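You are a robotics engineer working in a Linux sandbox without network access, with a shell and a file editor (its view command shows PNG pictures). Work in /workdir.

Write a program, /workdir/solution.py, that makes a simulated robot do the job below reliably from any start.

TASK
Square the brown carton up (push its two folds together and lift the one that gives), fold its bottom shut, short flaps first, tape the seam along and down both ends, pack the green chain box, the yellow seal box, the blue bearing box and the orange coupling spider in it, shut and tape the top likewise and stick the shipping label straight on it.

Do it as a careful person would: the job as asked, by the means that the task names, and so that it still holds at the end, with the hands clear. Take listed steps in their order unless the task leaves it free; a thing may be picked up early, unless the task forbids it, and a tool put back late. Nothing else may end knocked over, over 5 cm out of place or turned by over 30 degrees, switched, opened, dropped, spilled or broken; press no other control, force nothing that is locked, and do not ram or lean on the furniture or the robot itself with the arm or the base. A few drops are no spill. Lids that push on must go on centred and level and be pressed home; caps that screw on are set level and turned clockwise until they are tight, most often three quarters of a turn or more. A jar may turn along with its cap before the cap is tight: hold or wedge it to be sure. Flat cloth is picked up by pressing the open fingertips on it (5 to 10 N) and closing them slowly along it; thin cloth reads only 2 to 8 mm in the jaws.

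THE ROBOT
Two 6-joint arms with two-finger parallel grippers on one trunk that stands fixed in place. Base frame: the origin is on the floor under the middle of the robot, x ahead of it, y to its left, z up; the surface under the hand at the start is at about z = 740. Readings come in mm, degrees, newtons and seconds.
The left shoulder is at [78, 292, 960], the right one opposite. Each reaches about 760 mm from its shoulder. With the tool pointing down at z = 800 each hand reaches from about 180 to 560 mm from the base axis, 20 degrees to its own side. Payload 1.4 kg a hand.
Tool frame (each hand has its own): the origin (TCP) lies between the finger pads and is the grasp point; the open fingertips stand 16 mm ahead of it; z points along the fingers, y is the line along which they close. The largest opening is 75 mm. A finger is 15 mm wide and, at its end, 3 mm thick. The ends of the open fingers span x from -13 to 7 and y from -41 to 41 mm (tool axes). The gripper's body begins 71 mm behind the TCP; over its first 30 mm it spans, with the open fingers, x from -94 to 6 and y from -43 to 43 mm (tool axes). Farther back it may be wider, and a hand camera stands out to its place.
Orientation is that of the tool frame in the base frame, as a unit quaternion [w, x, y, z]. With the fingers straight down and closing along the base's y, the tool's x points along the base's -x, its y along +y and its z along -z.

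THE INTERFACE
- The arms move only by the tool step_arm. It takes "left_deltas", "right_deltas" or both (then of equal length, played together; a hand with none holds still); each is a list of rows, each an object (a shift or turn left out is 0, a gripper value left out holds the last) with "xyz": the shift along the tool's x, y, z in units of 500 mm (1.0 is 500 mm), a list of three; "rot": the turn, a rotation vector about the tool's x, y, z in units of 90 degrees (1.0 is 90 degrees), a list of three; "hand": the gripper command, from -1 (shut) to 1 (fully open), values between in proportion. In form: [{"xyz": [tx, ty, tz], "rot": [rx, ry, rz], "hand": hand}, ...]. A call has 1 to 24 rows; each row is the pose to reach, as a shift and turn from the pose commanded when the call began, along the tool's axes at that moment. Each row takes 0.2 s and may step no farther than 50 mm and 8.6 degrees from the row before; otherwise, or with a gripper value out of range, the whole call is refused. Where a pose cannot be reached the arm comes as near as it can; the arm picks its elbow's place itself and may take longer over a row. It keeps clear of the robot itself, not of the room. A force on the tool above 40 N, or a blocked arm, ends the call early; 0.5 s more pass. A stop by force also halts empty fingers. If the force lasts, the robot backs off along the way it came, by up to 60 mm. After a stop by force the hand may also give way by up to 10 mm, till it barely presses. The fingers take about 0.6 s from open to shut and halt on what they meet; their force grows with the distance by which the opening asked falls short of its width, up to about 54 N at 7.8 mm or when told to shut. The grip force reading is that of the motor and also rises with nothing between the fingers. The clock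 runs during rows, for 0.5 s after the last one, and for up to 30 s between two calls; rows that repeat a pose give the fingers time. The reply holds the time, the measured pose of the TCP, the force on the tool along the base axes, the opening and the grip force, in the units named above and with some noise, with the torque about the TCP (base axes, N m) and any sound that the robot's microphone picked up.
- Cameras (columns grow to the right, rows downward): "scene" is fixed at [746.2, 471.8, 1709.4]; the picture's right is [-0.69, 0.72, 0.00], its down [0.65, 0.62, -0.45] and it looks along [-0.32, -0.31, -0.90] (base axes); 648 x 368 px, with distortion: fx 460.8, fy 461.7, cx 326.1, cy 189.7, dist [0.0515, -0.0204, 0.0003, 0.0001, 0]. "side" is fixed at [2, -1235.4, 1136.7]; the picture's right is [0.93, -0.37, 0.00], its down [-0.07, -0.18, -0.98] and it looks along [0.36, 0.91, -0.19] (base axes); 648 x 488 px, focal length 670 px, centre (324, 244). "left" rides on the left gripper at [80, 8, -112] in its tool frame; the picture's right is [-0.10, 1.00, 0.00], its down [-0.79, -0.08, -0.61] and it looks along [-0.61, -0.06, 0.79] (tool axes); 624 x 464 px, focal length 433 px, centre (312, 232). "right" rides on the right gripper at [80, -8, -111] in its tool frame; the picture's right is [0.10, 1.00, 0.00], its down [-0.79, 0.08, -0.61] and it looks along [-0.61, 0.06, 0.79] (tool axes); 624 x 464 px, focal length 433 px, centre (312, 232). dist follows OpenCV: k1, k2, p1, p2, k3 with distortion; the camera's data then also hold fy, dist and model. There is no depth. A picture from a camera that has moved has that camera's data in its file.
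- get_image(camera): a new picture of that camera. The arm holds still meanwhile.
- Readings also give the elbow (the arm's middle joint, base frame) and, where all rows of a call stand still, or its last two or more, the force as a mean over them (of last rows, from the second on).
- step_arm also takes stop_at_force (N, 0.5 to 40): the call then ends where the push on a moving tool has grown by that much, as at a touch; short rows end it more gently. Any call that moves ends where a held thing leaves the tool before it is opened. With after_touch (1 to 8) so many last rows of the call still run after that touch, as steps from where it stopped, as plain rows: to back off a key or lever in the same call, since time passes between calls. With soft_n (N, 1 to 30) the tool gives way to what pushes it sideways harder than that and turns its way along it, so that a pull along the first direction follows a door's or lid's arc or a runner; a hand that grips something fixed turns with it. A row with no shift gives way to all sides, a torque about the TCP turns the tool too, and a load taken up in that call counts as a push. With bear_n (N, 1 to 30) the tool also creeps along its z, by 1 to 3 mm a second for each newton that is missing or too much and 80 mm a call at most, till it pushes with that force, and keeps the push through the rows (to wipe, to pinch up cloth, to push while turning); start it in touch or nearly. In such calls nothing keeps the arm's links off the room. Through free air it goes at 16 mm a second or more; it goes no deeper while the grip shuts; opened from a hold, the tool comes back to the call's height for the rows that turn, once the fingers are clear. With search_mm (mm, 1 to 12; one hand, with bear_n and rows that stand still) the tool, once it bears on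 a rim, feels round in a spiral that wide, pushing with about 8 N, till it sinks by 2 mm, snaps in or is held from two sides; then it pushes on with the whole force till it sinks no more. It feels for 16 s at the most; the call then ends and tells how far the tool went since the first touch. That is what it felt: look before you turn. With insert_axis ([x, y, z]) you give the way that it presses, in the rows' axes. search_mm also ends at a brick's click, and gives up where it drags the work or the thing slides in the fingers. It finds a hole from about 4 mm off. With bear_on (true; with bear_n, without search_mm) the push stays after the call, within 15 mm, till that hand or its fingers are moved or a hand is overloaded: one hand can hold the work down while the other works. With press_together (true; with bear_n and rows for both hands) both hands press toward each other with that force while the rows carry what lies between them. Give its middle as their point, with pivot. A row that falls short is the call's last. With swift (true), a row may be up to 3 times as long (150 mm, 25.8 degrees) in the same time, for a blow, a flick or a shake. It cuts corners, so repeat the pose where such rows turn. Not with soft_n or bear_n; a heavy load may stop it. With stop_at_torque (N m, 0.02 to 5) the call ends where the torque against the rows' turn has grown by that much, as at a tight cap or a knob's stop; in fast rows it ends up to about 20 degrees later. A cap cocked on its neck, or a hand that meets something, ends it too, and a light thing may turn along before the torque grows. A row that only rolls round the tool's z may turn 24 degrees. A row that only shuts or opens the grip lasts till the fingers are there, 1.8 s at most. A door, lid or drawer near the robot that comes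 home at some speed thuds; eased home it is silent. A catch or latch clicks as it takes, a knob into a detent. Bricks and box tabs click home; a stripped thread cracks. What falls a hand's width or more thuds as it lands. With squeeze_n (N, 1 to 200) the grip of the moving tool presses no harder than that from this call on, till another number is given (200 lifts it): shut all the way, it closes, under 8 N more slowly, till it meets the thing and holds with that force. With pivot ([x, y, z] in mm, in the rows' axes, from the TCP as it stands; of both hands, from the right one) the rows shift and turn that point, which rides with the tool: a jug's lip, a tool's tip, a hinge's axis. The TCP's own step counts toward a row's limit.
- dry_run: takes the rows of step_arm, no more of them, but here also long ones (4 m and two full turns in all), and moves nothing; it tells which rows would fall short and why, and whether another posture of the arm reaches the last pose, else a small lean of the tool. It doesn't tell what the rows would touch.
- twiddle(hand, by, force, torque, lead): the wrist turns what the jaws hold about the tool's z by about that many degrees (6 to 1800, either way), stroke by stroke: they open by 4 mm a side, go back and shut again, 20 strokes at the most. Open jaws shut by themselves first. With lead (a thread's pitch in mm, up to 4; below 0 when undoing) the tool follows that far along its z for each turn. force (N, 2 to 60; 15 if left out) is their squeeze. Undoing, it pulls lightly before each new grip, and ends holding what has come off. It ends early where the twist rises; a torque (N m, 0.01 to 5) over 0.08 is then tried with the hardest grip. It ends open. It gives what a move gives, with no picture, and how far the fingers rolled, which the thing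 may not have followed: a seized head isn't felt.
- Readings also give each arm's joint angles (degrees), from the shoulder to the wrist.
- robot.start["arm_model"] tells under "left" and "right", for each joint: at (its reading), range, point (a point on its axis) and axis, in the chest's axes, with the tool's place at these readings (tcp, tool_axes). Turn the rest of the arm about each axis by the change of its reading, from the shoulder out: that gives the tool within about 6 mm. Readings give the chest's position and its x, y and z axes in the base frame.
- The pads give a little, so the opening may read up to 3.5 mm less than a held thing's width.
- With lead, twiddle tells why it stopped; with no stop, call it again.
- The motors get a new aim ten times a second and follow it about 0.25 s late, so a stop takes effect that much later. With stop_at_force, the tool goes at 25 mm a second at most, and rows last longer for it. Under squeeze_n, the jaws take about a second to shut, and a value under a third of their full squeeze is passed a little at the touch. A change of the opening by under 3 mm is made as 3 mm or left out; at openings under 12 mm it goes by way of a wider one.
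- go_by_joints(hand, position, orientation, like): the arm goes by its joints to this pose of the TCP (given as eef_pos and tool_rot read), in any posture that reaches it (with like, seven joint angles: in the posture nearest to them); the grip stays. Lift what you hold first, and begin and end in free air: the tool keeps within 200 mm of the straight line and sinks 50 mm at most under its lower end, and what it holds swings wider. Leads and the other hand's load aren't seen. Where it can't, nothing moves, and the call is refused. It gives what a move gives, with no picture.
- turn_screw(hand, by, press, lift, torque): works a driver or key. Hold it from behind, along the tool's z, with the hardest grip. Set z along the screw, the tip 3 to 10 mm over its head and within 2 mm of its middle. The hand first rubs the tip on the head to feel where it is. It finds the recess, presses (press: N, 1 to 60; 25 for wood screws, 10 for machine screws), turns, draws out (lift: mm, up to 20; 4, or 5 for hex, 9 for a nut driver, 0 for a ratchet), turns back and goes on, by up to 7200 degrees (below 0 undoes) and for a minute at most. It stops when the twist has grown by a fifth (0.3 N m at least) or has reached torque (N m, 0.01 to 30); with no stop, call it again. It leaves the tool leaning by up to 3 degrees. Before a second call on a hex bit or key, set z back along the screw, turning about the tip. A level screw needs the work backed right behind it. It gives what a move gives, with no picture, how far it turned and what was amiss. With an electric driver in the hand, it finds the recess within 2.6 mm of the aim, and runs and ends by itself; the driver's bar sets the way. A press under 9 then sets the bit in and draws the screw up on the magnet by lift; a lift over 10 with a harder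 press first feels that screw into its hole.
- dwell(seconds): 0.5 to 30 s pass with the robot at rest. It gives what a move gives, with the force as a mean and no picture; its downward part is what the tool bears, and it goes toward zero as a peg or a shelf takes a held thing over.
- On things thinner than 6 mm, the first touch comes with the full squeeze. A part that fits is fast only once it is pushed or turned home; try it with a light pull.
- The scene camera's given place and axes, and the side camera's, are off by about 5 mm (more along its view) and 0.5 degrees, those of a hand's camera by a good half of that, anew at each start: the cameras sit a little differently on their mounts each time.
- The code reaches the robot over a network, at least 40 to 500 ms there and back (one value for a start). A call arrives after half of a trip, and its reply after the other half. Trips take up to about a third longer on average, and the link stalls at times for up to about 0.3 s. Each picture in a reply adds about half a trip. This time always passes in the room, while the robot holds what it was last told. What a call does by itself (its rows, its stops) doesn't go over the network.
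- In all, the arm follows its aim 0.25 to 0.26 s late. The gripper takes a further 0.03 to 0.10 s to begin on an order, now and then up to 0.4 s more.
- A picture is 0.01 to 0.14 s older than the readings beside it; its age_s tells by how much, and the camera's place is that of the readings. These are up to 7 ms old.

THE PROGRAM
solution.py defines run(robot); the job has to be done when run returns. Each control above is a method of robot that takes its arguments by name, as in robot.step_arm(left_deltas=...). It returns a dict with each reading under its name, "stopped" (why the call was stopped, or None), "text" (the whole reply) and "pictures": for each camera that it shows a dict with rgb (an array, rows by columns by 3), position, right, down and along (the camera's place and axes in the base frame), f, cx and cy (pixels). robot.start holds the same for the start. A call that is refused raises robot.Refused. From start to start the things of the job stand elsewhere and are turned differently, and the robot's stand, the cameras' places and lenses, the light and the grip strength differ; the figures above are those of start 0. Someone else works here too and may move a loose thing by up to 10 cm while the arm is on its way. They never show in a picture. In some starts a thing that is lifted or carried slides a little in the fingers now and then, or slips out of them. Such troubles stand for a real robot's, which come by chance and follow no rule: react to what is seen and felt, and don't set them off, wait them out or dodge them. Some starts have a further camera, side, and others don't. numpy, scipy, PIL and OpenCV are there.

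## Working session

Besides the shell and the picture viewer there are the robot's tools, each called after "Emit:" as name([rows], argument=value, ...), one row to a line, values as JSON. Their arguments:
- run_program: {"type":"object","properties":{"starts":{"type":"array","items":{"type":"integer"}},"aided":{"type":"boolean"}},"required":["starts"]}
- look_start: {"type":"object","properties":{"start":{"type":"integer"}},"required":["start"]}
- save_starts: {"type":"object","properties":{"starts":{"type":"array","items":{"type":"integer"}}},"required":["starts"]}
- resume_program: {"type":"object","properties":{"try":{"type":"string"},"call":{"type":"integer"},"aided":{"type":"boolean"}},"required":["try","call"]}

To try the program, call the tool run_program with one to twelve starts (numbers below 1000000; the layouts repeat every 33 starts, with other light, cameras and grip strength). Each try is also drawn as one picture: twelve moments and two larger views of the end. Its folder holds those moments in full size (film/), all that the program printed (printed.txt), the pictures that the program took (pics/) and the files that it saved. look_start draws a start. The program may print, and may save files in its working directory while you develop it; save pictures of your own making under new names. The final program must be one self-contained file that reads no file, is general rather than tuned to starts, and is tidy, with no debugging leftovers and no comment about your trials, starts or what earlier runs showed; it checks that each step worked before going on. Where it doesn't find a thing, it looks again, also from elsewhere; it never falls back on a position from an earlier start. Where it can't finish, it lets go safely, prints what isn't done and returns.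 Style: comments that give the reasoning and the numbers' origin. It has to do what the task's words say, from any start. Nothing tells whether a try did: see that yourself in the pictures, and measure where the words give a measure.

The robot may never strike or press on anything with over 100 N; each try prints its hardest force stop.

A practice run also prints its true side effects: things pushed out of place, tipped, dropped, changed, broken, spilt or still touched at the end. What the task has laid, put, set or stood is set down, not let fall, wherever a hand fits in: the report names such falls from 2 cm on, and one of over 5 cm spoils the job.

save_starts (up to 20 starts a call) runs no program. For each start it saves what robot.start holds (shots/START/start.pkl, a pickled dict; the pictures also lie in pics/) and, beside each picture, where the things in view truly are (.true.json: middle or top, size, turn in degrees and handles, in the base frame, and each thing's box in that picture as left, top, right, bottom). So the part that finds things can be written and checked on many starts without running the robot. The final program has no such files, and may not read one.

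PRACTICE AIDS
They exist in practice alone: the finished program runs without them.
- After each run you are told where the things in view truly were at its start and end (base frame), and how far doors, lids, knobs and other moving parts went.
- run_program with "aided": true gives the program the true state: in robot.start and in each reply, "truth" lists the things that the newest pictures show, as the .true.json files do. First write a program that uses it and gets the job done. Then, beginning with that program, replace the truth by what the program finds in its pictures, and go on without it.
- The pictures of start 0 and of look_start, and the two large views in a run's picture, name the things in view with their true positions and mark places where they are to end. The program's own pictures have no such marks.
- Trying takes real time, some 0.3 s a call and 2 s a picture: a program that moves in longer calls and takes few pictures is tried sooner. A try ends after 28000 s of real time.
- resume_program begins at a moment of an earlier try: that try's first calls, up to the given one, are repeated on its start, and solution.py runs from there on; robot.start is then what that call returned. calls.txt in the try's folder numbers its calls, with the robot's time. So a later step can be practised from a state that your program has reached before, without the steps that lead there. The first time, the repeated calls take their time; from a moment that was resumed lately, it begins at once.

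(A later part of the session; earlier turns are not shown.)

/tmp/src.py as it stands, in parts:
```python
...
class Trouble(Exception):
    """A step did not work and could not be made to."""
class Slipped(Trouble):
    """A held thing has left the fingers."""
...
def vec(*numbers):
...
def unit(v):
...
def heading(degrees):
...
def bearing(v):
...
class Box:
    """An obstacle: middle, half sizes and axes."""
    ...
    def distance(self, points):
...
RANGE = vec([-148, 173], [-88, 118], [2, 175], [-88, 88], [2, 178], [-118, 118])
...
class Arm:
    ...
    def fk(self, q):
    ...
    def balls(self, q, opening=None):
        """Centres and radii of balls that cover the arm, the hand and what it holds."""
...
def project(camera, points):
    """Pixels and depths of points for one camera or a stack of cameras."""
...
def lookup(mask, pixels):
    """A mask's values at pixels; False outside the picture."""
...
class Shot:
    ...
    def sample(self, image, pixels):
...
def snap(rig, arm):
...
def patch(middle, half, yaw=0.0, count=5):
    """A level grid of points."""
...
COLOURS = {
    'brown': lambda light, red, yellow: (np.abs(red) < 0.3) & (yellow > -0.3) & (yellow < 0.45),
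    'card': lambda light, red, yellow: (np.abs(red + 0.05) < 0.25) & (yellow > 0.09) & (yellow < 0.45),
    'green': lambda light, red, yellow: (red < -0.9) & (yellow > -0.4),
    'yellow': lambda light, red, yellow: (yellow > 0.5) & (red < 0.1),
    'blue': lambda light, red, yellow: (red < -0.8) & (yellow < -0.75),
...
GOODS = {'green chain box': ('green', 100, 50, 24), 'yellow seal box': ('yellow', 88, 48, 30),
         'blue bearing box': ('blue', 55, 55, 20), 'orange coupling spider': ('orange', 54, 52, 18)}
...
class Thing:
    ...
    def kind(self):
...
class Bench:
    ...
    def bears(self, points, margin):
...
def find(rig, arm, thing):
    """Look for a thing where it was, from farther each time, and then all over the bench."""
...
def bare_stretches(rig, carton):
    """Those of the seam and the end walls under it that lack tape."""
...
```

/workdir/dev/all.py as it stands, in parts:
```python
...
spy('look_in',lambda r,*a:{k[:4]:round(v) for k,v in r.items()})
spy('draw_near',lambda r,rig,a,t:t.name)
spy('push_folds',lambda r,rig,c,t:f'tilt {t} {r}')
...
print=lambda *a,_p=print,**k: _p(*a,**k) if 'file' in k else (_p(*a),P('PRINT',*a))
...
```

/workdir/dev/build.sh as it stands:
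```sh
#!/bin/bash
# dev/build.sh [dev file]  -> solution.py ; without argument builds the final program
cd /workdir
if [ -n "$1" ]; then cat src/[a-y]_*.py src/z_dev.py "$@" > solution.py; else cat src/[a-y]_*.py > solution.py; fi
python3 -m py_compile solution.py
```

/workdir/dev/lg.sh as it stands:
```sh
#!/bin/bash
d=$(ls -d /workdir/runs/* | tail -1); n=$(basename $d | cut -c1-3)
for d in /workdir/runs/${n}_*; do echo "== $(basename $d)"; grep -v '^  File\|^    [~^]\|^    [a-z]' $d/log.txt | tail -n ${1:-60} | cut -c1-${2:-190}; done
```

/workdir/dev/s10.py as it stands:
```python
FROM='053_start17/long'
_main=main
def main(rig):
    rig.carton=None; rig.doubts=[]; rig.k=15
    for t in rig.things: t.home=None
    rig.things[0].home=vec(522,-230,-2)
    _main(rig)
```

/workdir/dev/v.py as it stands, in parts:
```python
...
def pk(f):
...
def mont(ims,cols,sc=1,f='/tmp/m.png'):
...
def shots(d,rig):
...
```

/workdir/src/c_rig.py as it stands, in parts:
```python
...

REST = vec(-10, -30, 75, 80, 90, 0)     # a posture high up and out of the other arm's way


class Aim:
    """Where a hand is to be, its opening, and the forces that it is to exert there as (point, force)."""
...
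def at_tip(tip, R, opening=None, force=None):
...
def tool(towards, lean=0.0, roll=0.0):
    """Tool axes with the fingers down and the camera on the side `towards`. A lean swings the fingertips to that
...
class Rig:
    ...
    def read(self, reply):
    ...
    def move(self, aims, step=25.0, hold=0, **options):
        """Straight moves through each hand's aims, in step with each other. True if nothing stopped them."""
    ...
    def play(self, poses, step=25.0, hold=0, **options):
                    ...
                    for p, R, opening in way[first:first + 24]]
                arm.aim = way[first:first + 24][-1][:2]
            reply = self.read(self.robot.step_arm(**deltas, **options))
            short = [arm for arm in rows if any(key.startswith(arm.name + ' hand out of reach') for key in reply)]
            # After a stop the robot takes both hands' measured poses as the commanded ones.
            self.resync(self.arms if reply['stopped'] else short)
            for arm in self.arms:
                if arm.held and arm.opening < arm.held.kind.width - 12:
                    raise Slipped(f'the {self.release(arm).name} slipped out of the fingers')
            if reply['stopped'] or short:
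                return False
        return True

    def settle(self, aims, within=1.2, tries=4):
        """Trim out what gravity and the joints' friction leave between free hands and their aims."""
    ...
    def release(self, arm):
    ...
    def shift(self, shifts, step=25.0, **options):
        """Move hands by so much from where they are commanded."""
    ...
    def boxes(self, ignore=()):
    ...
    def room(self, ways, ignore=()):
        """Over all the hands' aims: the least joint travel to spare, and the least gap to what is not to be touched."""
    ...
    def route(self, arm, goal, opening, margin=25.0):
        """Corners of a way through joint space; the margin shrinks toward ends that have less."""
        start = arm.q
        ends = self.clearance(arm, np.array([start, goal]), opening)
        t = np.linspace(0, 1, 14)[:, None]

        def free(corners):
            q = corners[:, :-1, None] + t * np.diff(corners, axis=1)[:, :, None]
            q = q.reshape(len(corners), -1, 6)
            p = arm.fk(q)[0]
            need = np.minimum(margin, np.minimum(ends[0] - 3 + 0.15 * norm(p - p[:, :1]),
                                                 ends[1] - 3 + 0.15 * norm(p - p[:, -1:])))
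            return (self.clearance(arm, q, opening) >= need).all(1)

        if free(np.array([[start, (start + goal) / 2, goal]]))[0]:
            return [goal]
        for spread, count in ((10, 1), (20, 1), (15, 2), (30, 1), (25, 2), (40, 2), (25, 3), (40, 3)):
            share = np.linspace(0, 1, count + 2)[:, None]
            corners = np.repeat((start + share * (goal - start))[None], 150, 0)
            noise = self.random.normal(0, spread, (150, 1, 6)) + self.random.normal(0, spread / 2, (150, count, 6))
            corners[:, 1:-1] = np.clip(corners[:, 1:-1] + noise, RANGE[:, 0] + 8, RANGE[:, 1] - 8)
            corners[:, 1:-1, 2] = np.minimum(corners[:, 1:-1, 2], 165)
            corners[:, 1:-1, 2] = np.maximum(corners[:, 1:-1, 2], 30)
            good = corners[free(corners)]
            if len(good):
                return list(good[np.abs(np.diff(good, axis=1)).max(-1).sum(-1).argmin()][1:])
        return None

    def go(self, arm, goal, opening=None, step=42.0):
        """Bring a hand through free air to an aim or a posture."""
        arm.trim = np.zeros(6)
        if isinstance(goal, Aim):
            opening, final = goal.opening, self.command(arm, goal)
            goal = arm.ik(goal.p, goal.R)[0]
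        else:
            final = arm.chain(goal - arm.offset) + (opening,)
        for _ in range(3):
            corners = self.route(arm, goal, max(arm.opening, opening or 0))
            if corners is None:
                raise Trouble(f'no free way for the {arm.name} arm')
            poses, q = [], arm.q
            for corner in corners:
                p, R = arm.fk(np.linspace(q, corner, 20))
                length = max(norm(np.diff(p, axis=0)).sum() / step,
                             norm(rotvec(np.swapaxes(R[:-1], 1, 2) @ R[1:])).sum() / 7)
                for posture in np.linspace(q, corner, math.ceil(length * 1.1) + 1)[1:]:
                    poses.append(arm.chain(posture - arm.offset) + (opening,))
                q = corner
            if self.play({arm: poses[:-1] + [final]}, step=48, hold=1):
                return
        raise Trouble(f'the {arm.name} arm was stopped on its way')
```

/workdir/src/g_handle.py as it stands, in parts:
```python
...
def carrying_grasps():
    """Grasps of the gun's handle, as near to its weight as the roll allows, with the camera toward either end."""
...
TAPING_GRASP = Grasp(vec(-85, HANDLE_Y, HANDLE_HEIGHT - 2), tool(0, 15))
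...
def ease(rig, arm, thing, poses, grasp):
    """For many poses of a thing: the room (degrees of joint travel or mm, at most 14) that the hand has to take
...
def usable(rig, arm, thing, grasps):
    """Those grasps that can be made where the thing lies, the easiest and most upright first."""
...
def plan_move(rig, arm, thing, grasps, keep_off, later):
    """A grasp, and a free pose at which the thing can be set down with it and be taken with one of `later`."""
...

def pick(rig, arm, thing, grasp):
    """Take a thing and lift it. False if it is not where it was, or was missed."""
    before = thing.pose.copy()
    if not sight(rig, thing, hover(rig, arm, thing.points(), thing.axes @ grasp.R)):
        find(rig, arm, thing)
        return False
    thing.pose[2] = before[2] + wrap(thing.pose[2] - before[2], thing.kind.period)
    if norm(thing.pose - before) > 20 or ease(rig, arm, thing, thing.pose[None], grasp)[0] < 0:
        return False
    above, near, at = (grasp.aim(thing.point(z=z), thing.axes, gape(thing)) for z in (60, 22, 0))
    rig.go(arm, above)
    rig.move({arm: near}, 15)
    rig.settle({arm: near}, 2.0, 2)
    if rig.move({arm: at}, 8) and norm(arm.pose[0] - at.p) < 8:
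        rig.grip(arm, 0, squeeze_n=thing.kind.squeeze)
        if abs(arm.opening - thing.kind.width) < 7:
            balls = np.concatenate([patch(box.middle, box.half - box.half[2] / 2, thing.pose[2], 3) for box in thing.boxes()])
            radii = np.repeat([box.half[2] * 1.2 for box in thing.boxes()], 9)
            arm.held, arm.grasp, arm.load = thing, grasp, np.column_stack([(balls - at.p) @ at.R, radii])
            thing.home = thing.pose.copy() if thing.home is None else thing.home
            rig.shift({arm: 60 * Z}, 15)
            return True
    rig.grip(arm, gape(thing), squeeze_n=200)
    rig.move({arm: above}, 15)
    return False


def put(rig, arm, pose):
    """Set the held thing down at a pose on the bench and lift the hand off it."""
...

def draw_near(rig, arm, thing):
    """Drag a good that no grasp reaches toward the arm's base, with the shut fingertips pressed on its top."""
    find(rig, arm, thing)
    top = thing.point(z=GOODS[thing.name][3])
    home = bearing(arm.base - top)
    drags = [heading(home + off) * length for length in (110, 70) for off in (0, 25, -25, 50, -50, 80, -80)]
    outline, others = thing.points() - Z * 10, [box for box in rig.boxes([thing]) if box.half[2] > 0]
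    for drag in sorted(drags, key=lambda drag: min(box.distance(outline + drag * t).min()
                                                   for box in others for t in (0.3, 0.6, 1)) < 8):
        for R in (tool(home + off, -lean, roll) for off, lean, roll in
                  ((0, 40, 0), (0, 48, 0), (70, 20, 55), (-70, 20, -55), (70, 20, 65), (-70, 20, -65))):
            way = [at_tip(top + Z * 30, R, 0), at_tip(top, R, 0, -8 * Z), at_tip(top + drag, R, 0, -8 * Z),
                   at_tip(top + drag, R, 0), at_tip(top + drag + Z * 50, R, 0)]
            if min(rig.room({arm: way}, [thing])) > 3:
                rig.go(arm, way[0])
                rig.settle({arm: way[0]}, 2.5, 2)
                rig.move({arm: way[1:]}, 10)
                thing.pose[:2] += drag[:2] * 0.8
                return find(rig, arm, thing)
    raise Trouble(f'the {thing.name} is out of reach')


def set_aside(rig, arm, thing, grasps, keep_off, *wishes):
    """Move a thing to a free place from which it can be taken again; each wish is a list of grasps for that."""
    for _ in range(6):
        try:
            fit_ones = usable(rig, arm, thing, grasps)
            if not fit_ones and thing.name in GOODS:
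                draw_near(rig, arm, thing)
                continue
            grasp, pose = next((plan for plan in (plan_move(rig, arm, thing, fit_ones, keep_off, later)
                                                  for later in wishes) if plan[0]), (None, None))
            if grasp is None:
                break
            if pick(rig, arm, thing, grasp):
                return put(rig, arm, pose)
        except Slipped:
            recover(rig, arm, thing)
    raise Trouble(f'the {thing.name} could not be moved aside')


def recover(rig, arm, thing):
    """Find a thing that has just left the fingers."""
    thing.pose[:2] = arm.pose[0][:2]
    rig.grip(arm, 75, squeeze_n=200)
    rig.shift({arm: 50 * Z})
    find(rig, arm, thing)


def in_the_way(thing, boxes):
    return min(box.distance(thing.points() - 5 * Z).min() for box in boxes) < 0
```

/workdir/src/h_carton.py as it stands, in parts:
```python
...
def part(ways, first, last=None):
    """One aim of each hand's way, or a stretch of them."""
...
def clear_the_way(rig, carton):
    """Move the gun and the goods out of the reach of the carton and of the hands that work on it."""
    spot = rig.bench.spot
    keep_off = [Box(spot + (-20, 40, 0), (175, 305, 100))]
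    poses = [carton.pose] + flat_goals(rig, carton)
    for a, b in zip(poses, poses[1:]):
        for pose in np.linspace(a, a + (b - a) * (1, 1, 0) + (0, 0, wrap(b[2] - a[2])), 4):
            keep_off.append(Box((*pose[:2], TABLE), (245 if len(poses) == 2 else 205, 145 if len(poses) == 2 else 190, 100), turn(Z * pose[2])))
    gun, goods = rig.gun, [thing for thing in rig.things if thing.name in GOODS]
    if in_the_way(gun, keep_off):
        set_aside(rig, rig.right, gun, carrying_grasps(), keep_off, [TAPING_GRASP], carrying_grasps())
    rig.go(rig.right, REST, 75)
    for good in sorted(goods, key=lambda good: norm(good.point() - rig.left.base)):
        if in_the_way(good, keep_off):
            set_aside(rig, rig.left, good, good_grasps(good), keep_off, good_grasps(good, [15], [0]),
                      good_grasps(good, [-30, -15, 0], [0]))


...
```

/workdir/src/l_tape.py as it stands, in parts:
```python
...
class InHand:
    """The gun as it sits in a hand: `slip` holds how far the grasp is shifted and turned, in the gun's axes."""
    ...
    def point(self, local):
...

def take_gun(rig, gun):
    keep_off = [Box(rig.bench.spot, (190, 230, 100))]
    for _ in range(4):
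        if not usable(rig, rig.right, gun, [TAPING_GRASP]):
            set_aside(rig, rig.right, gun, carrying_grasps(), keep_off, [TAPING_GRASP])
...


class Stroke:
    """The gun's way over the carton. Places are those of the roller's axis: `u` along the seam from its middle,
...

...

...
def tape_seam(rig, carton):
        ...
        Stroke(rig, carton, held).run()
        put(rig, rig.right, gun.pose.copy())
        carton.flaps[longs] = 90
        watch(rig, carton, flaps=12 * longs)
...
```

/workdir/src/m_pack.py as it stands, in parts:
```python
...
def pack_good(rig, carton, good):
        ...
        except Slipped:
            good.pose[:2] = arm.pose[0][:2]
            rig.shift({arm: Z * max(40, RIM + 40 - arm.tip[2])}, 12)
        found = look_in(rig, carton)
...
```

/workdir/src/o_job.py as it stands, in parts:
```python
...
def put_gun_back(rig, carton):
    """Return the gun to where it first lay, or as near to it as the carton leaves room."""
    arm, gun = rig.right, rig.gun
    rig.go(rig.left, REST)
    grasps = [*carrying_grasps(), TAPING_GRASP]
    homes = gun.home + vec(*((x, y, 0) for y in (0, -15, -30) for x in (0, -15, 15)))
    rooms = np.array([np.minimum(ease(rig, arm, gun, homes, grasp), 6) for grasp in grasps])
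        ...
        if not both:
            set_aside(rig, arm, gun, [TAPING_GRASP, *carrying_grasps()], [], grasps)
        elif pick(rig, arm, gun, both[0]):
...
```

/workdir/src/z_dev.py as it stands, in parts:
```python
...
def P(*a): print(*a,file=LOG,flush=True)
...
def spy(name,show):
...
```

```bash
cd /workdir
cat > dev/ed.py <<'E'
def sub(f,a,b,n=1):
    s=open('/workdir/src/'+f).read(); assert s.count(a)>=1,(f,a); s=s.replace(a,b) if n==0 else s.replace(a,b,n); open('/workdir/src/'+f,'w').write(s)
def cut(f,a,b,new):
    """replace from the start of a up to the start of b (b None: the end)"""
    s=open('/workdir/src/'+f).read(); i=s.index(a); j=len(s) if b is None else s.index(b,i); open('/workdir/src/'+f,'w').write(s[:i]+new+s[j:])
E
cd dev && python3 - <<'E'
from ed import *
cut('c_rig.py',"        if free(np.array([[start, (start + goal) / 2, goal]]))[0]:","    def go(",'''        def best_near(way, spread):
            corners = np.repeat(way, 150 // len(way), 0)
            noise = self.random.normal(0, spread, (150, 1, 6)) + self.random.normal(0, spread / 2, corners[:, 2:].shape)
            corners[:, 1:-1] = np.clip(corners[:, 1:-1] + noise, *FREE_RANGE.T)
            good = corners[free(corners)]
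            # What is carried is kept low, where a slip does it no harm.
            cost = np.abs(np.diff(good, axis=1)).max(-1).sum(-1) + bool(arm.held) * arm.fk(good)[0][..., 2].max(-1)
            return good[cost.argmin()] if len(good) else None

        if free(np.linspace(start, goal, 3)[None])[0]:
            return [goal]
        for spread, count in ((10, 1), (8, 2), (20, 1), (15, 2), (30, 1), (25, 2), (40, 2), (25, 3), (40, 3)):
            straight = np.linspace(start, goal, count + 2)
            way = best_near(straight[None], spread)
            if way is not None:
                for _ in range(2 * bool(arm.held)):
                    shorter = best_near(np.linspace(way, straight, 6), 3)
                    way = way if shorter is None else shorter
                return list(way[1:])
        return None

''')
sub('c_rig.py',"out of the other arm's way\n","out of the other arm's way\n# Detours keep off the joints' ends, and off the stretched elbow, where straight steps of the tool go astray.\nFREE_RANGE = RANGE + vec((8, -8), (8, -8), (28, -10), (8, -8), (8, -8), (8, -8))\n")
sub('c_rig.py',"def go(self, arm, goal, opening=None, step=42.0):","def go(self, arm, goal, opening=None):")
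sub('c_rig.py',"        arm.trim = np.zeros(6)\n        if isinstance","        arm.trim, step = np.zeros(6), 30 if len(arm.load) else 42\n        if isinstance")
sub('c_rig.py',".sum() / 7)",".sum() * 6 / step)")
cut('g_handle.py',"def draw_near(","def set_aside(",'''def draw_near(rig, arm, thing, grasps):
    """Drag a thing that no grasp reaches to where one does, with the shut fingertips pressed on its top."""
    find(rig, arm, thing)
    top = thing.point(z=max(part[-1] for part in thing.kind.parts))
    drags = vec(*(heading(angle) * length for length in (40, 70, 110) for angle in range(0, 360, 20)))
    gaps = np.min([box.distance(thing.points() - Z * 10 + drags[:, None, None] * vec(0, 0.3, 0.6, 1)[:, None, None])
                   for box in rig.boxes([thing])], (0, 3))
    drags = drags[(gaps.min(1) >= np.minimum(gaps[:, 0] - 1, 8)) & rig.bench.bears(top + drags, 60)]
    rooms = np.max([ease(rig, arm, thing, thing.pose + drags, grasp) for grasp in grasps], 0)
    home = bearing(arm.base - top)
    tools = [tool(home + off, -lean, roll) for off, lean, roll in (
        (0, 15, 0), (0, 30, 0), (0, 40, 0), (0, 48, 0), (70, 20, 55), (-70, 20, -55), (70, 20, 65), (-70, 20, -65))]
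    for drag in drags[np.argsort(-rooms, kind='stable')[:12]]:
        for R in tools:
            # The soft wrist trails by some 10 mm while it drags.
            end = top + drag + unit(drag) * 10
            way = [at_tip(top + Z * 30, R, 0), at_tip(top, R, 0, -8 * Z), at_tip(end, R, 0, -8 * Z),
                   at_tip(top + drag, R, 0), at_tip(top + drag + Z * 50, R, 0)]
            if min(rig.room({arm: way}, [thing])) > 3:
                thing.home = thing.pose.copy() if thing.home is None else thing.home
                rig.go(arm, way[0])
                rig.settle({arm: way[0]}, 2.5, 2)
                rig.move({arm: way[1:]}, 10)
                thing.pose += drag
                return find(rig, arm, thing)
    raise Trouble(f'the {thing.name} is out of reach')


''')
sub('g_handle.py','''            if not fit_ones and thing.name in GOODS:
                draw_near(rig, arm, thing)
''','''            if not fit_ones:
                draw_near(rig, arm, thing, grasps[:60])
''')
sub('g_handle.py','''    rig.go(arm, above)
    rig.move({arm: near}, 15)
    rig.settle({arm: near}, 2.0, 2)
    if''','''    rig.go(arm, above)
    if not still_there(thing, snap(rig, arm)):
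        return False
    rig.move({arm: near}, 15)
    rig.settle({arm: near}, 2.0, 2)
    if''')
sub('g_handle.py','''def pick(''','''def still_there(thing, shot):
    """Whether a thing's colour shows where it is to be gripped; it may have been moved while the hand came."""
    (x, y, *_, top), colour = thing.kind.parts[0], COLOURS[thing.kind.marks[0][0]]
    points = patch(thing.point(x + 25 * (x < 0), y, top), (14, 5), thing.pose[2])
    pixels = project(shot.camera, points)[0]
    pixels = pixels[lookup(shot.clear, pixels)]
    return len(pixels) < 8 or colour(*shot.sample(shot.hues, pixels[None])[0].T).mean() > 0.25


def pick(''')
sub('c_rig.py','''                    raise Slipped(f'the {self.release(arm).name} slipped out of the fingers')''','''                    arm.held.pose[:2] = arm.balls(arm.q)[0][-len(arm.load):, :2].mean(0)
                    raise Slipped(f'the {self.release(arm).name} slipped out of the fingers')''')
cut('g_handle.py',"def recover(","def in_the_way",'''def recover(rig, arm, thing):
    """Find a thing that has just left the fingers. They stay shut till they are clear of it."""
    rig.shift({arm: 60 * Z})
    find(rig, arm, thing)


''')
sub('m_pack.py',"            good.pose[:2] = arm.pose[0][:2]\n","")
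cut('l_tape.py',"def take_gun(","class Stroke",'''def round_the_spot(rig):
    """What the standing carton and the fingers at it need of the bench."""
    return [Box(rig.bench.spot, (170, 190, 100))]


def take_gun(rig, gun):
    for _ in range(5):
        try:
            if not usable(rig, rig.right, gun, [TAPING_GRASP]):
                set_aside(rig, rig.right, gun, carrying_grasps(), round_the_spot(rig), [TAPING_GRASP])
            if pick(rig, rig.right, gun, TAPING_GRASP):
                return InHand(rig.right, TAPING_GRASP)
        except Slipped:
            recover(rig, rig.right, gun)
    raise Trouble('the tape gun could not be picked up')


def park_gun(rig, gun):
    _, pose = plan_move(rig, rig.right, gun, [TAPING_GRASP], round_the_spot(rig), carrying_grasps()[:8:2])
    put(rig, rig.right, gun.pose.copy() if pose is None else pose)


''')
sub('l_tape.py',"        put(rig, rig.right, gun.pose.copy())\n","        park_gun(rig, gun)\n")
sub('o_job.py',"[TAPING_GRASP, *carrying_grasps()], [], grasps)","carrying_grasps(), [], grasps)")
sub('o_job.py',"    grasps = [*carrying_grasps(), TAPING_GRASP]\n","    grasps = carrying_grasps()\n")
sub('o_job.py',"    arm, gun = rig.right, rig.gun\n","    arm, gun = rig.right, rig.gun\n")
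sub('g_handle.py',"[TAPING_GRASP], carrying_grasps())","[TAPING_GRASP], carrying_grasps())") if 0 else 0
sub('h_carton.py',"[TAPING_GRASP], carrying_grasps())","[TAPING_GRASP], carrying_grasps()[:8])")
E
cd .. && dev/build.sh dev/all.py dev/s10.py
```

```text
(no output)
```

Emit:
resume_program(try="053_start17", call=648, aided=true)

```text
start 17: the program ran to its end; ended at 1313 s after 84 calls; force stops 1, the hardest at 41 N; side effects: none; picture: runs/063_start17/film.png
truly, at the start (base frame, mm): brown carton middle [461.0, 97.0, 742.0], turned -66.0 degrees; green chain box middle [470.0, 394.0, 752.0], turned 174.0 degrees; brown carton inside top [421.0, 79.0, 818.0], turned -66.0 degrees; yellow seal box middle [598.0, 308.0, 755.0], turned -13.0 degrees; blue bearing box middle [627.0, 459.0, 750.0], turned -10.0 degrees; orange coupling spider middle [653.0, 94.0, 749.0], turned -169.0 degrees; shipping label middle [478.0, -413.0, 815.0], turned -58.0 degrees; brown carton back bottom flap middle [442.0, -76.0, 751.0], turned to 0.0 degrees (shut 90.0, open 0.0); brown carton front bottom flap middle [380.0, 61.0, 742.0], turned to 0.0 degrees (shut 90.0, open 0.0); brown carton left bottom flap middle [371.0, 90.0, 748.0], turned to 0.0 degrees (shut 90.0, open 0.0); brown carton right bottom flap middle [458.0, -102.0, 744.0], turned to -0.0 degrees (shut 90.0, open 0.0); brown carton back wall middle [523.0, -39.0, 751.0], turned to 178.0 degrees (shut 90.0, open 0.0); brown carton left wall middle [449.0, 125.0, 748.0], turned to 2.0 degrees (shut 90.0, open 0.0); red tape gun middle [506.0, -234.0, 769.0], turned -2.0 degrees; brown carton back top flap middle [604.0, -2.0, 751.0], turned to 0.0 degrees (shut 90.0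, open 0.0); brown carton left top flap middle [526.0, 160.0, 748.0], turned to 0.0 degrees (shut 90.0, open 0.0)
truly, at the end (base frame, mm): brown carton middle [482.0, 94.0, 792.0], turned -23.0 degrees; shipping label middle [478.0, -413.0, 815.0], turned -58.0 degrees; label feeder middle [500.0, -399.0, 777.0], turned -58.0 degrees; red tape gun middle [631.0, -348.0, 769.0], turned -64.0 degrees; brown carton back wall middle [426.0, -49.0, 792.0], turned to 91.6 degrees (shut 90.0, open 0.0); brown carton right top flap middle [517.0, -5.0, 836.0], turned to 94.5 degrees (shut 90.0, open 0.0); brown carton right wall middle [553.0, -19.0, 792.0], turned to 88.4 degrees (shut 90.0, open 0.0); brown carton back top flap middle [441.0, -14.0, 843.0], turned to 90.5 degrees (shut 90.0, open 0.0); brown carton front top flap middle [467.0, 59.0, 843.0], turned to 90.4 degrees (shut 90.0, open 0.0); brown carton left top flap middle [391.0, 50.0, 837.0], turned to 92.8 degrees (shut 90.0, open 0.0)
truly, parts that move: brown carton back bottom flap turns from 90 (shut) to 0 (open) degrees: 0 at the start, 0 to 90 on the way, 90 at the end; brown carton front bottom flap turns from 90 (shut) to 0 (open) degrees: 0 at the start, 0 to 0 on the way, 0 at the end; brown carton left bottom flap turns from 90 (shut) to 0 (open) degrees: 0 at the start, 0 to 0 on the way, 0 at the end; brown carton right bottom flap turns from 90 (shut) to 0 (open) degrees: -0 at the start, -0 to 89.7 on the way, 89.7 at the end; brown carton back wall turns from 90 (shut) to 0 (open) degrees: 178 at the start, 91.6 to 178 on the way, 91.6 at the end; brown carton left wall turns from 90 (shut) to 0 (open) degrees: 2 at the start, 2 to 88.4 on the way, 88.4 at the end; brown carton back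 top flap turns from 90 (shut) to 0 (open) degrees: 0 at the start, 0 to 90.6 on the way, 90.5 at the end; brown carton left top flap turns from 90 (shut) to 0 (open) degrees: 0 at the start, 0 to 93 on the way, 92.8 at the end
```

```bash
cd /workdir && dev/lg.sh 50 200
```

```text
== 063_start17
## 15 tape the top seam
   sight 651 tape g True 0.72 [ 631.9 -438.2  -70.4] ([629, -401, 769], -70.0)
   pick 659 tape g True g22
   measure 667 True 0.73 [-5.8 -4.3  0.5  1.9  0.7  0.6]
 ! 672 in/main/attempt/tape_seam/srun/hold/move stopped in row 2 (left hand): the force on the tool passed its limit a {'stopped in row 2 (left hand)': 'the force on the tool passed its limit at 41 N 
 ! 683 /main/attempt/tape_seam/srun/let_go/move  {'left hand out of reach, approached as fa': 'row 1 (row 1: the arm would meet the other arm; short by 6.0 mm and 1.0 degrees)'}
   stroke 706 -145/10/-41 -122/6/-49 -123/1/-28 -119/2/-3 -112/0/19 -103/-6/5 -82/0/4* -54/4/3* -24/1/3* 8/1/4** 35/-4/4*
          60/-9/5** 83/-13/4* 96/-12/4* 119/-20/-28 124/-8/-37 112/-4/-25* 111/0/-23 111/1/-33 111/1/-49* 112/4/-50 112/2/-51 112/1/-52S 150/-1/-37 166/-4/52
   put 714 [ 655. -375.  -70.]
   watch 718 0.70 [442.4  16.4 156.6] op[88.7] [90 90 90 90 55 91 90 92] | bbf=90 btf=90 fbf=90 ftf=90 lbf=90 ltf=93 lw=88 rbf=90 rtf=94
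   sight 721 tape g True 0.79 [ 682.4 -381.6  -73.3] ([669, -345, 769], -73.0)
   pick 721 tape g False g75
   sight 723 tape g True 0.63 [ 691.7 -372.   -72.8] ([669, -345, 769], -73.0)
   sight 731 tape g True 0.61 [ 639.2 -387.4  -64.1] ([631, -348, 769], -64.0)
 in tape_seam
                                                                          ~~~~^^^^^^^^^^
TypeError: <lambda>() takes 4 positional arguments but 5 were given

MARK crash 732 t=1313 real=251
```

```bash
cd /workdir && sed -i "s/lambda r,rig,a,t:t.name/lambda r,rig,a,t,g:t.name/" dev/all.py && awk '$1>=661 && $1<=685' runs/063_start17/trace.txt | sed 's#main/main/attempt/tape_seam/##; s#[a-z/_]*srun/##' | cut -c1-110; echo; awk '$1>=667 && $1<=673' runs/053_start17/trace.txt | cut -c1-120; cat > /tmp/a.py <<'E'
import sys; sys.path.insert(0,'/workdir/dev')
from v import *
L=pk('/workdir/runs/063_start17/shots.pkl'); print([s[:2] for s in L])
mont([cv2.imdecode(s[3],1) for s in L[2:6]],2,0.7)
E
python3 /tmp/a.py
```

```text
661 1165 go L[ 257  339 1240] F[ 0 -1  2] g74 R[ 585  -35 1117] F[ 0  0 -5] g22  
662 1167 roll/roll/move L[ 257  339 1240] F[1 0 1] g74 R[ 570  -30 1094] F[ 4  1 -3] g22  
663 1168 roll/roll/move L[ 257  339 1240] F[0 0 1] g74 R[ 570  -30 1093] F[ 4  1 -4] g22  
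664 1172 measure/measure/look/go L[ 400  197 1011] F[0 0 2] g74 R[ 570  -30 1093] F[ 3  0 -4] g22  
666 1174 measure/measure/look/go L[ 391  203 1062] F[ 1  0 -1] g74 R[ 570  -30 1093] F[ 5  1 -4] g22  
668 1181 hold/go L[368  48 947] F[0 0 1] g62 R[ 570  -30 1093] F[ 3  2 -4] g22  
669 1182 hold/move L[368  49 933] F[ 0 -1  0] g62 R[ 570  -30 1093] F[ 4  0 -3] g22  
670 1183 hold/settle/move L[371  50 931] F[-2  1  0] g62 R[ 570  -30 1093] F[ 4  1 -3] g22  
671 1186 hold/move L[360  59 863] F[-5  4 24] g62 R[ 570  -30 1093] F[ 3  0 -4] g22  
672 1187 hold/move L[362  57 868] F[-4  3 18] g62 R[ 565  -32 1080] F[ 0  0 -3] g22 stopped in row 2 (left han
673 1189 up_the_wall/roll/roll/move L[362  57 868] F[-4  4 19] g62 R[ 572  -25 1043] F[-1  0 -4] g22  
674 1190 up_the_wall/roll/roll/move L[363  57 868] F[-5  4 19] g62 R[ 554  -22 1032] F[ 3  1 -5] g22  
675 1193 up_the_wall/roll/roll/move L[363  57 868] F[-5  4 19] g62 R[ 533  -16 1024] F[ 5 -1 -4] g22  
676 1195 up_the_wall/roll/roll/move L[363  57 868] F[-4  4 19] g62 R[ 531  -20 1045] F[ 2 -1 -6] g22  
677 1197 up_the_wall/roll/roll/move L[363  57 868] F[-4  6 18] g62 R[ 528  -20 1070] F[ 3 -1 -3] g22  
678 1201 up_the_wall/roll/roll/move L[363  57 868] F[-5  4 19] g62 R[ 519  -19 1093] F[ 2  0 -4] g22  
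679 1204 up_the_wall/roll/roll/move L[363  57 868] F[-4  5 17] g62 R[ 514  -18 1079] F[ 2  0 -2] g22  
680 1206 along_the_top/roll/roll/move L[363  56 868] F[-4  5 16] g62 R[ 483   -2 1078] F[2 2 0] g22  {'heard':
681 1209 along_the_top/roll/roll/move L[363  56 868] F[-3  4 17] g62 R[ 449   13 1077] F[3 1 2] g22  {'heard':
682 1211 along_the_top/roll/roll/move L[363  56 868] F[-4  5 18] g62 R[ 417   22 1077] F[2 0 2] g22  {'heard':
683 1212 let_go/move L[363  56 869] F[-6  6 15] g62 R[ 417   22 1077] F[1 0 2] g22  {'left hand out of reach, 
684 1215 hold/go L[484  76 902] F[-1  0  0] g0 R[ 417   22 1077] F[2 2 2] g22  
685 1216 hold/move L[482  76 869] F[-2 -1  1] g0 R[ 417   22 1077] F[2 1 2] g22  

667 1178 main/tape_seam/hold/go L[369  50 946] F[0 0 0] g62 R[ 570  -30 1093] F[ 2  0 -5] g22  
668 1179 main/tape_seam/hold/move L[369  50 933] F[-1  0  1] g62 R[ 570  -30 1093] F[ 1  0 -4] g22  
669 1182 main/tape_seam/hold/move L[359  59 863] F[-4  4 25] g62 R[ 570  -30 1093] F[ 1  0 -4] g22  
670 1183 main/tape_seam/hold/move L[360  58 861] F[-9 10 34] g62 R[ 570  -30 1093] F[ 1 -1 -4] g22  
671 1185 main/tape_seam/up_the_wall/roll/roll/move L[360  58 861] F[-8  8 36] g62 R[ 573  -25 1029] F[-2 -1 -5] g22  
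672 1186 main/tape_seam/up_the_wall/roll/roll/move L[360  58 861] F[-10   9  35] g62 R[ 560  -21 1023] F[ 2  1 -4] g22  
673 1189 main/tape_seam/up_the_wall/roll/roll/move L[359  58 861] F[-10   9  34] g62 R[ 549  -14 1026] F[ 4 -2 -5] g22  
[(651, 'right'), (654, 'right'), (665, 'left'), (667, 'left'), (716, 'left'), (718, 'right'), (721, 'right'), (723, 'right'), (731, 'right')]
```

View /tmp/m.png

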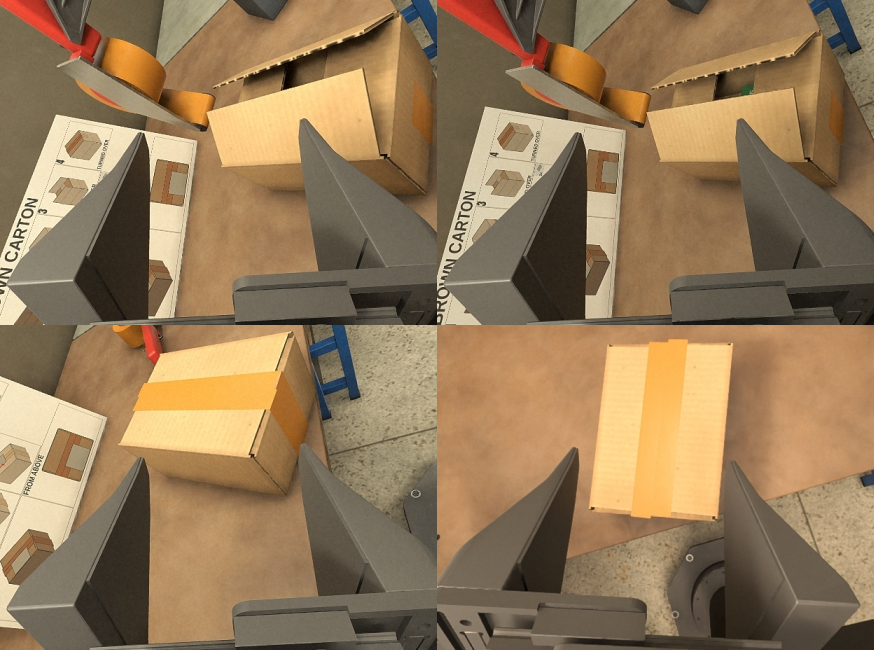

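```bash
cd /workdir && ls runs/063_start17/film | tr '\n' ' '; python3 - <<'E'
import cv2,glob,sys
sys.path.insert(0,'/workdir/dev')
from v import *
f=sorted(glob.glob('/workdir/runs/063_start17/film/*'))
ims=[cv2.imread(x)[...,::-1] for x in f]
print([i.shape for i in ims][-4:])
L=pk('/workdir/runs/063_start17/shots.pkl')
mont([cv2.resize(ims[k][100:280,240:460],None,fx=2.4,fy=2.4,interpolation=cv2.INTER_CUBIC) for k in (8,11)],2,1)
E
```

```text
00_1130s.png 01_1130s.png 02_1190s.png 03_1190s.png 04_1190s.png 05_1190s.png 06_1256s.png 07_1256s.png 08_1256s.png 09_1256s.png 10_1313s.png 11_1313s.png [(400, 640, 3), (400, 640, 3), (400, 640, 3), (400, 640, 3)]
```

View /tmp/m.png

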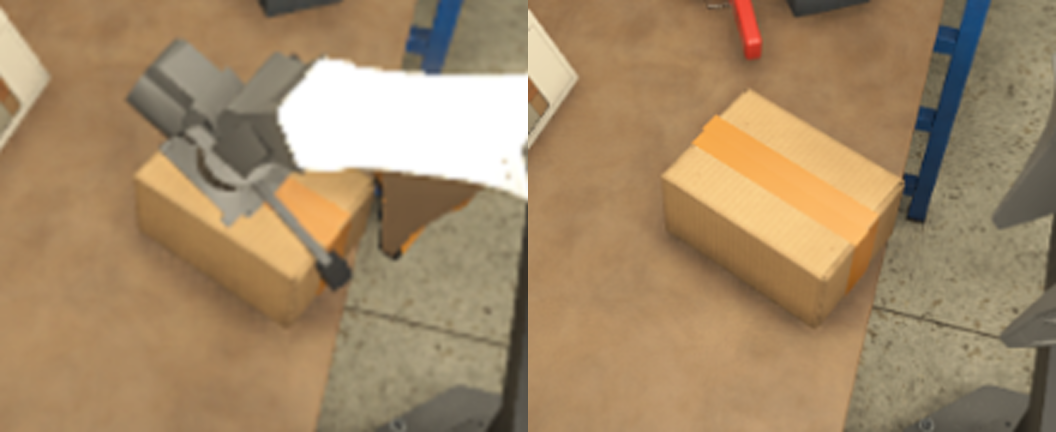

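```bash
cd /workdir && cat > dev/s11.py <<'E'
FROM='063_start17/crash'
def main(rig):
    c=rig.carton; c.flaps[:]=90
    spy('shows_tape',lambda r,*a:r)
    P(bare_stretches(rig,c))
E
dev/build.sh dev/s11.py
```

```text
(no output)
```

Emit:
resume_program(try="063_start17", call=732)

```text
start 17: the program ran to its end; ended at 1332 s after 15 calls; force stops 1, the hardest at 41 N; side effects: none; picture: runs/064_start17/film.png
truly, at the start (base frame, mm): brown carton middle [461.0, 97.0, 742.0], turned -66.0 degrees; green chain box middle [470.0, 394.0, 752.0], turned 174.0 degrees; brown carton inside top [421.0, 79.0, 818.0], turned -66.0 degrees; yellow seal box middle [598.0, 308.0, 755.0], turned -13.0 degrees; blue bearing box middle [627.0, 459.0, 750.0], turned -10.0 degrees; orange coupling spider middle [653.0, 94.0, 749.0], turned -169.0 degrees; shipping label middle [478.0, -413.0, 815.0], turned -58.0 degrees; brown carton back bottom flap middle [442.0, -76.0, 751.0], turned to 0.0 degrees (shut 90.0, open 0.0); brown carton front bottom flap middle [380.0, 61.0, 742.0], turned to 0.0 degrees (shut 90.0, open 0.0); brown carton left bottom flap middle [371.0, 90.0, 748.0], turned to 0.0 degrees (shut 90.0, open 0.0); brown carton right bottom flap middle [458.0, -102.0, 744.0], turned to -0.0 degrees (shut 90.0, open 0.0); brown carton back wall middle [523.0, -39.0, 751.0], turned to 178.0 degrees (shut 90.0, open 0.0); brown carton left wall middle [449.0, 125.0, 748.0], turned to 2.0 degrees (shut 90.0, open 0.0); red tape gun middle [506.0, -234.0, 769.0], turned -2.0 degrees; brown carton back top flap middle [604.0, -2.0, 751.0], turned to 0.0 degrees (shut 90.0, open 0.0); brown carton left top flap middle [526.0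, 160.0, 748.0], turned to 0.0 degrees (shut 90.0, open 0.0)
truly, at the end (base frame, mm): brown carton middle [482.0, 94.0, 792.0], turned -23.0 degrees; shipping label middle [478.0, -413.0, 815.0], turned -58.0 degrees; brown carton right top flap middle [517.0, -5.0, 836.0], turned to 94.5 degrees (shut 90.0, open 0.0); brown carton left top flap middle [391.0, 50.0, 837.0], turned to 92.8 degrees (shut 90.0, open 0.0); brown carton right wall middle [553.0, -19.0, 792.0], turned to 88.4 degrees (shut 90.0, open 0.0); brown carton left wall middle [355.0, 63.0, 792.0], turned to 88.4 degrees (shut 90.0, open 0.0); brown carton back top flap middle [441.0, -14.0, 843.0], turned to 90.5 degrees (shut 90.0, open 0.0); brown carton front top flap middle [467.0, 59.0, 843.0], turned to 90.4 degrees (shut 90.0, open 0.0); brown carton back wall middle [426.0, -49.0, 792.0], turned to 91.6 degrees (shut 90.0, open 0.0); brown carton right bottom flap middle [517.0, -5.0, 745.0], turned to 89.7 degrees (shut 90.0, open 0.0); red tape gun middle [631.0, -348.0, 769.0], turned -64.0 degrees; carton leaflet middle [882.0, 59.0, 873.0], turned -98.0 degrees; label feeder middle [500.0, -399.0, 777.0], turned -58.0 degrees
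truly, parts that move: brown carton back bottom flap turns from 90 (shut) to 0 (open) degrees: 0 at the start, 0 to 90 on the way, 90 at the end; brown carton front bottom flap turns from 90 (shut) to 0 (open) degrees: 0 at the start, 0 to 0 on the way, 0 at the end; brown carton left bottom flap turns from 90 (shut) to 0 (open) degrees: 0 at the start, 0 to 0 on the way, 0 at the end; brown carton right bottom flap turns from 90 (shut) to 0 (open) degrees: -0 at the start, -0 to 89.7 on the way, 89.7 at the end; brown carton back wall turns from 90 (shut) to 0 (open) degrees: 178 at the start, 91.6 to 178 on the way, 91.6 at the end; brown carton left wall turns from 90 (shut) to 0 (open) degrees: 2 at the start, 2 to 88.4 on the way, 88.4 at the end; brown carton back top flap turns from 90 (shut) to 0 (open) degrees: 0 at the start, 0 to 90.6 on the way, 90.5 at the end; brown carton left top flap turns from 90 (shut) to 0 (open) degrees: 0 at the start, 0 to 93 on the way, 92.8 at the end
```

```bash
cd /workdir && dev/lg.sh; cat > /tmp/a.py <<'E'
import sys; sys.path.insert(0,'/workdir/dev')
from v import *
L=pk('/workdir/runs/064_start17/shots.pkl'); print([s[:2] for s in L])
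mont([cv2.imdecode(s[3],1) for s in L[-4:]],2,0.7)
E
python3 /tmp/a.py
```

```text
== 064_start17
   shows_tape 738 False
   shows_tape 740 True
   shows_tape 747 False
   bare_stretches 747 ['seam', 'far end']
['seam', 'far end']
[(734, 'left'), (736, 'left'), (738, 'left'), (740, 'left'), (743, 'right'), (745, 'right'), (747, 'right')]
```

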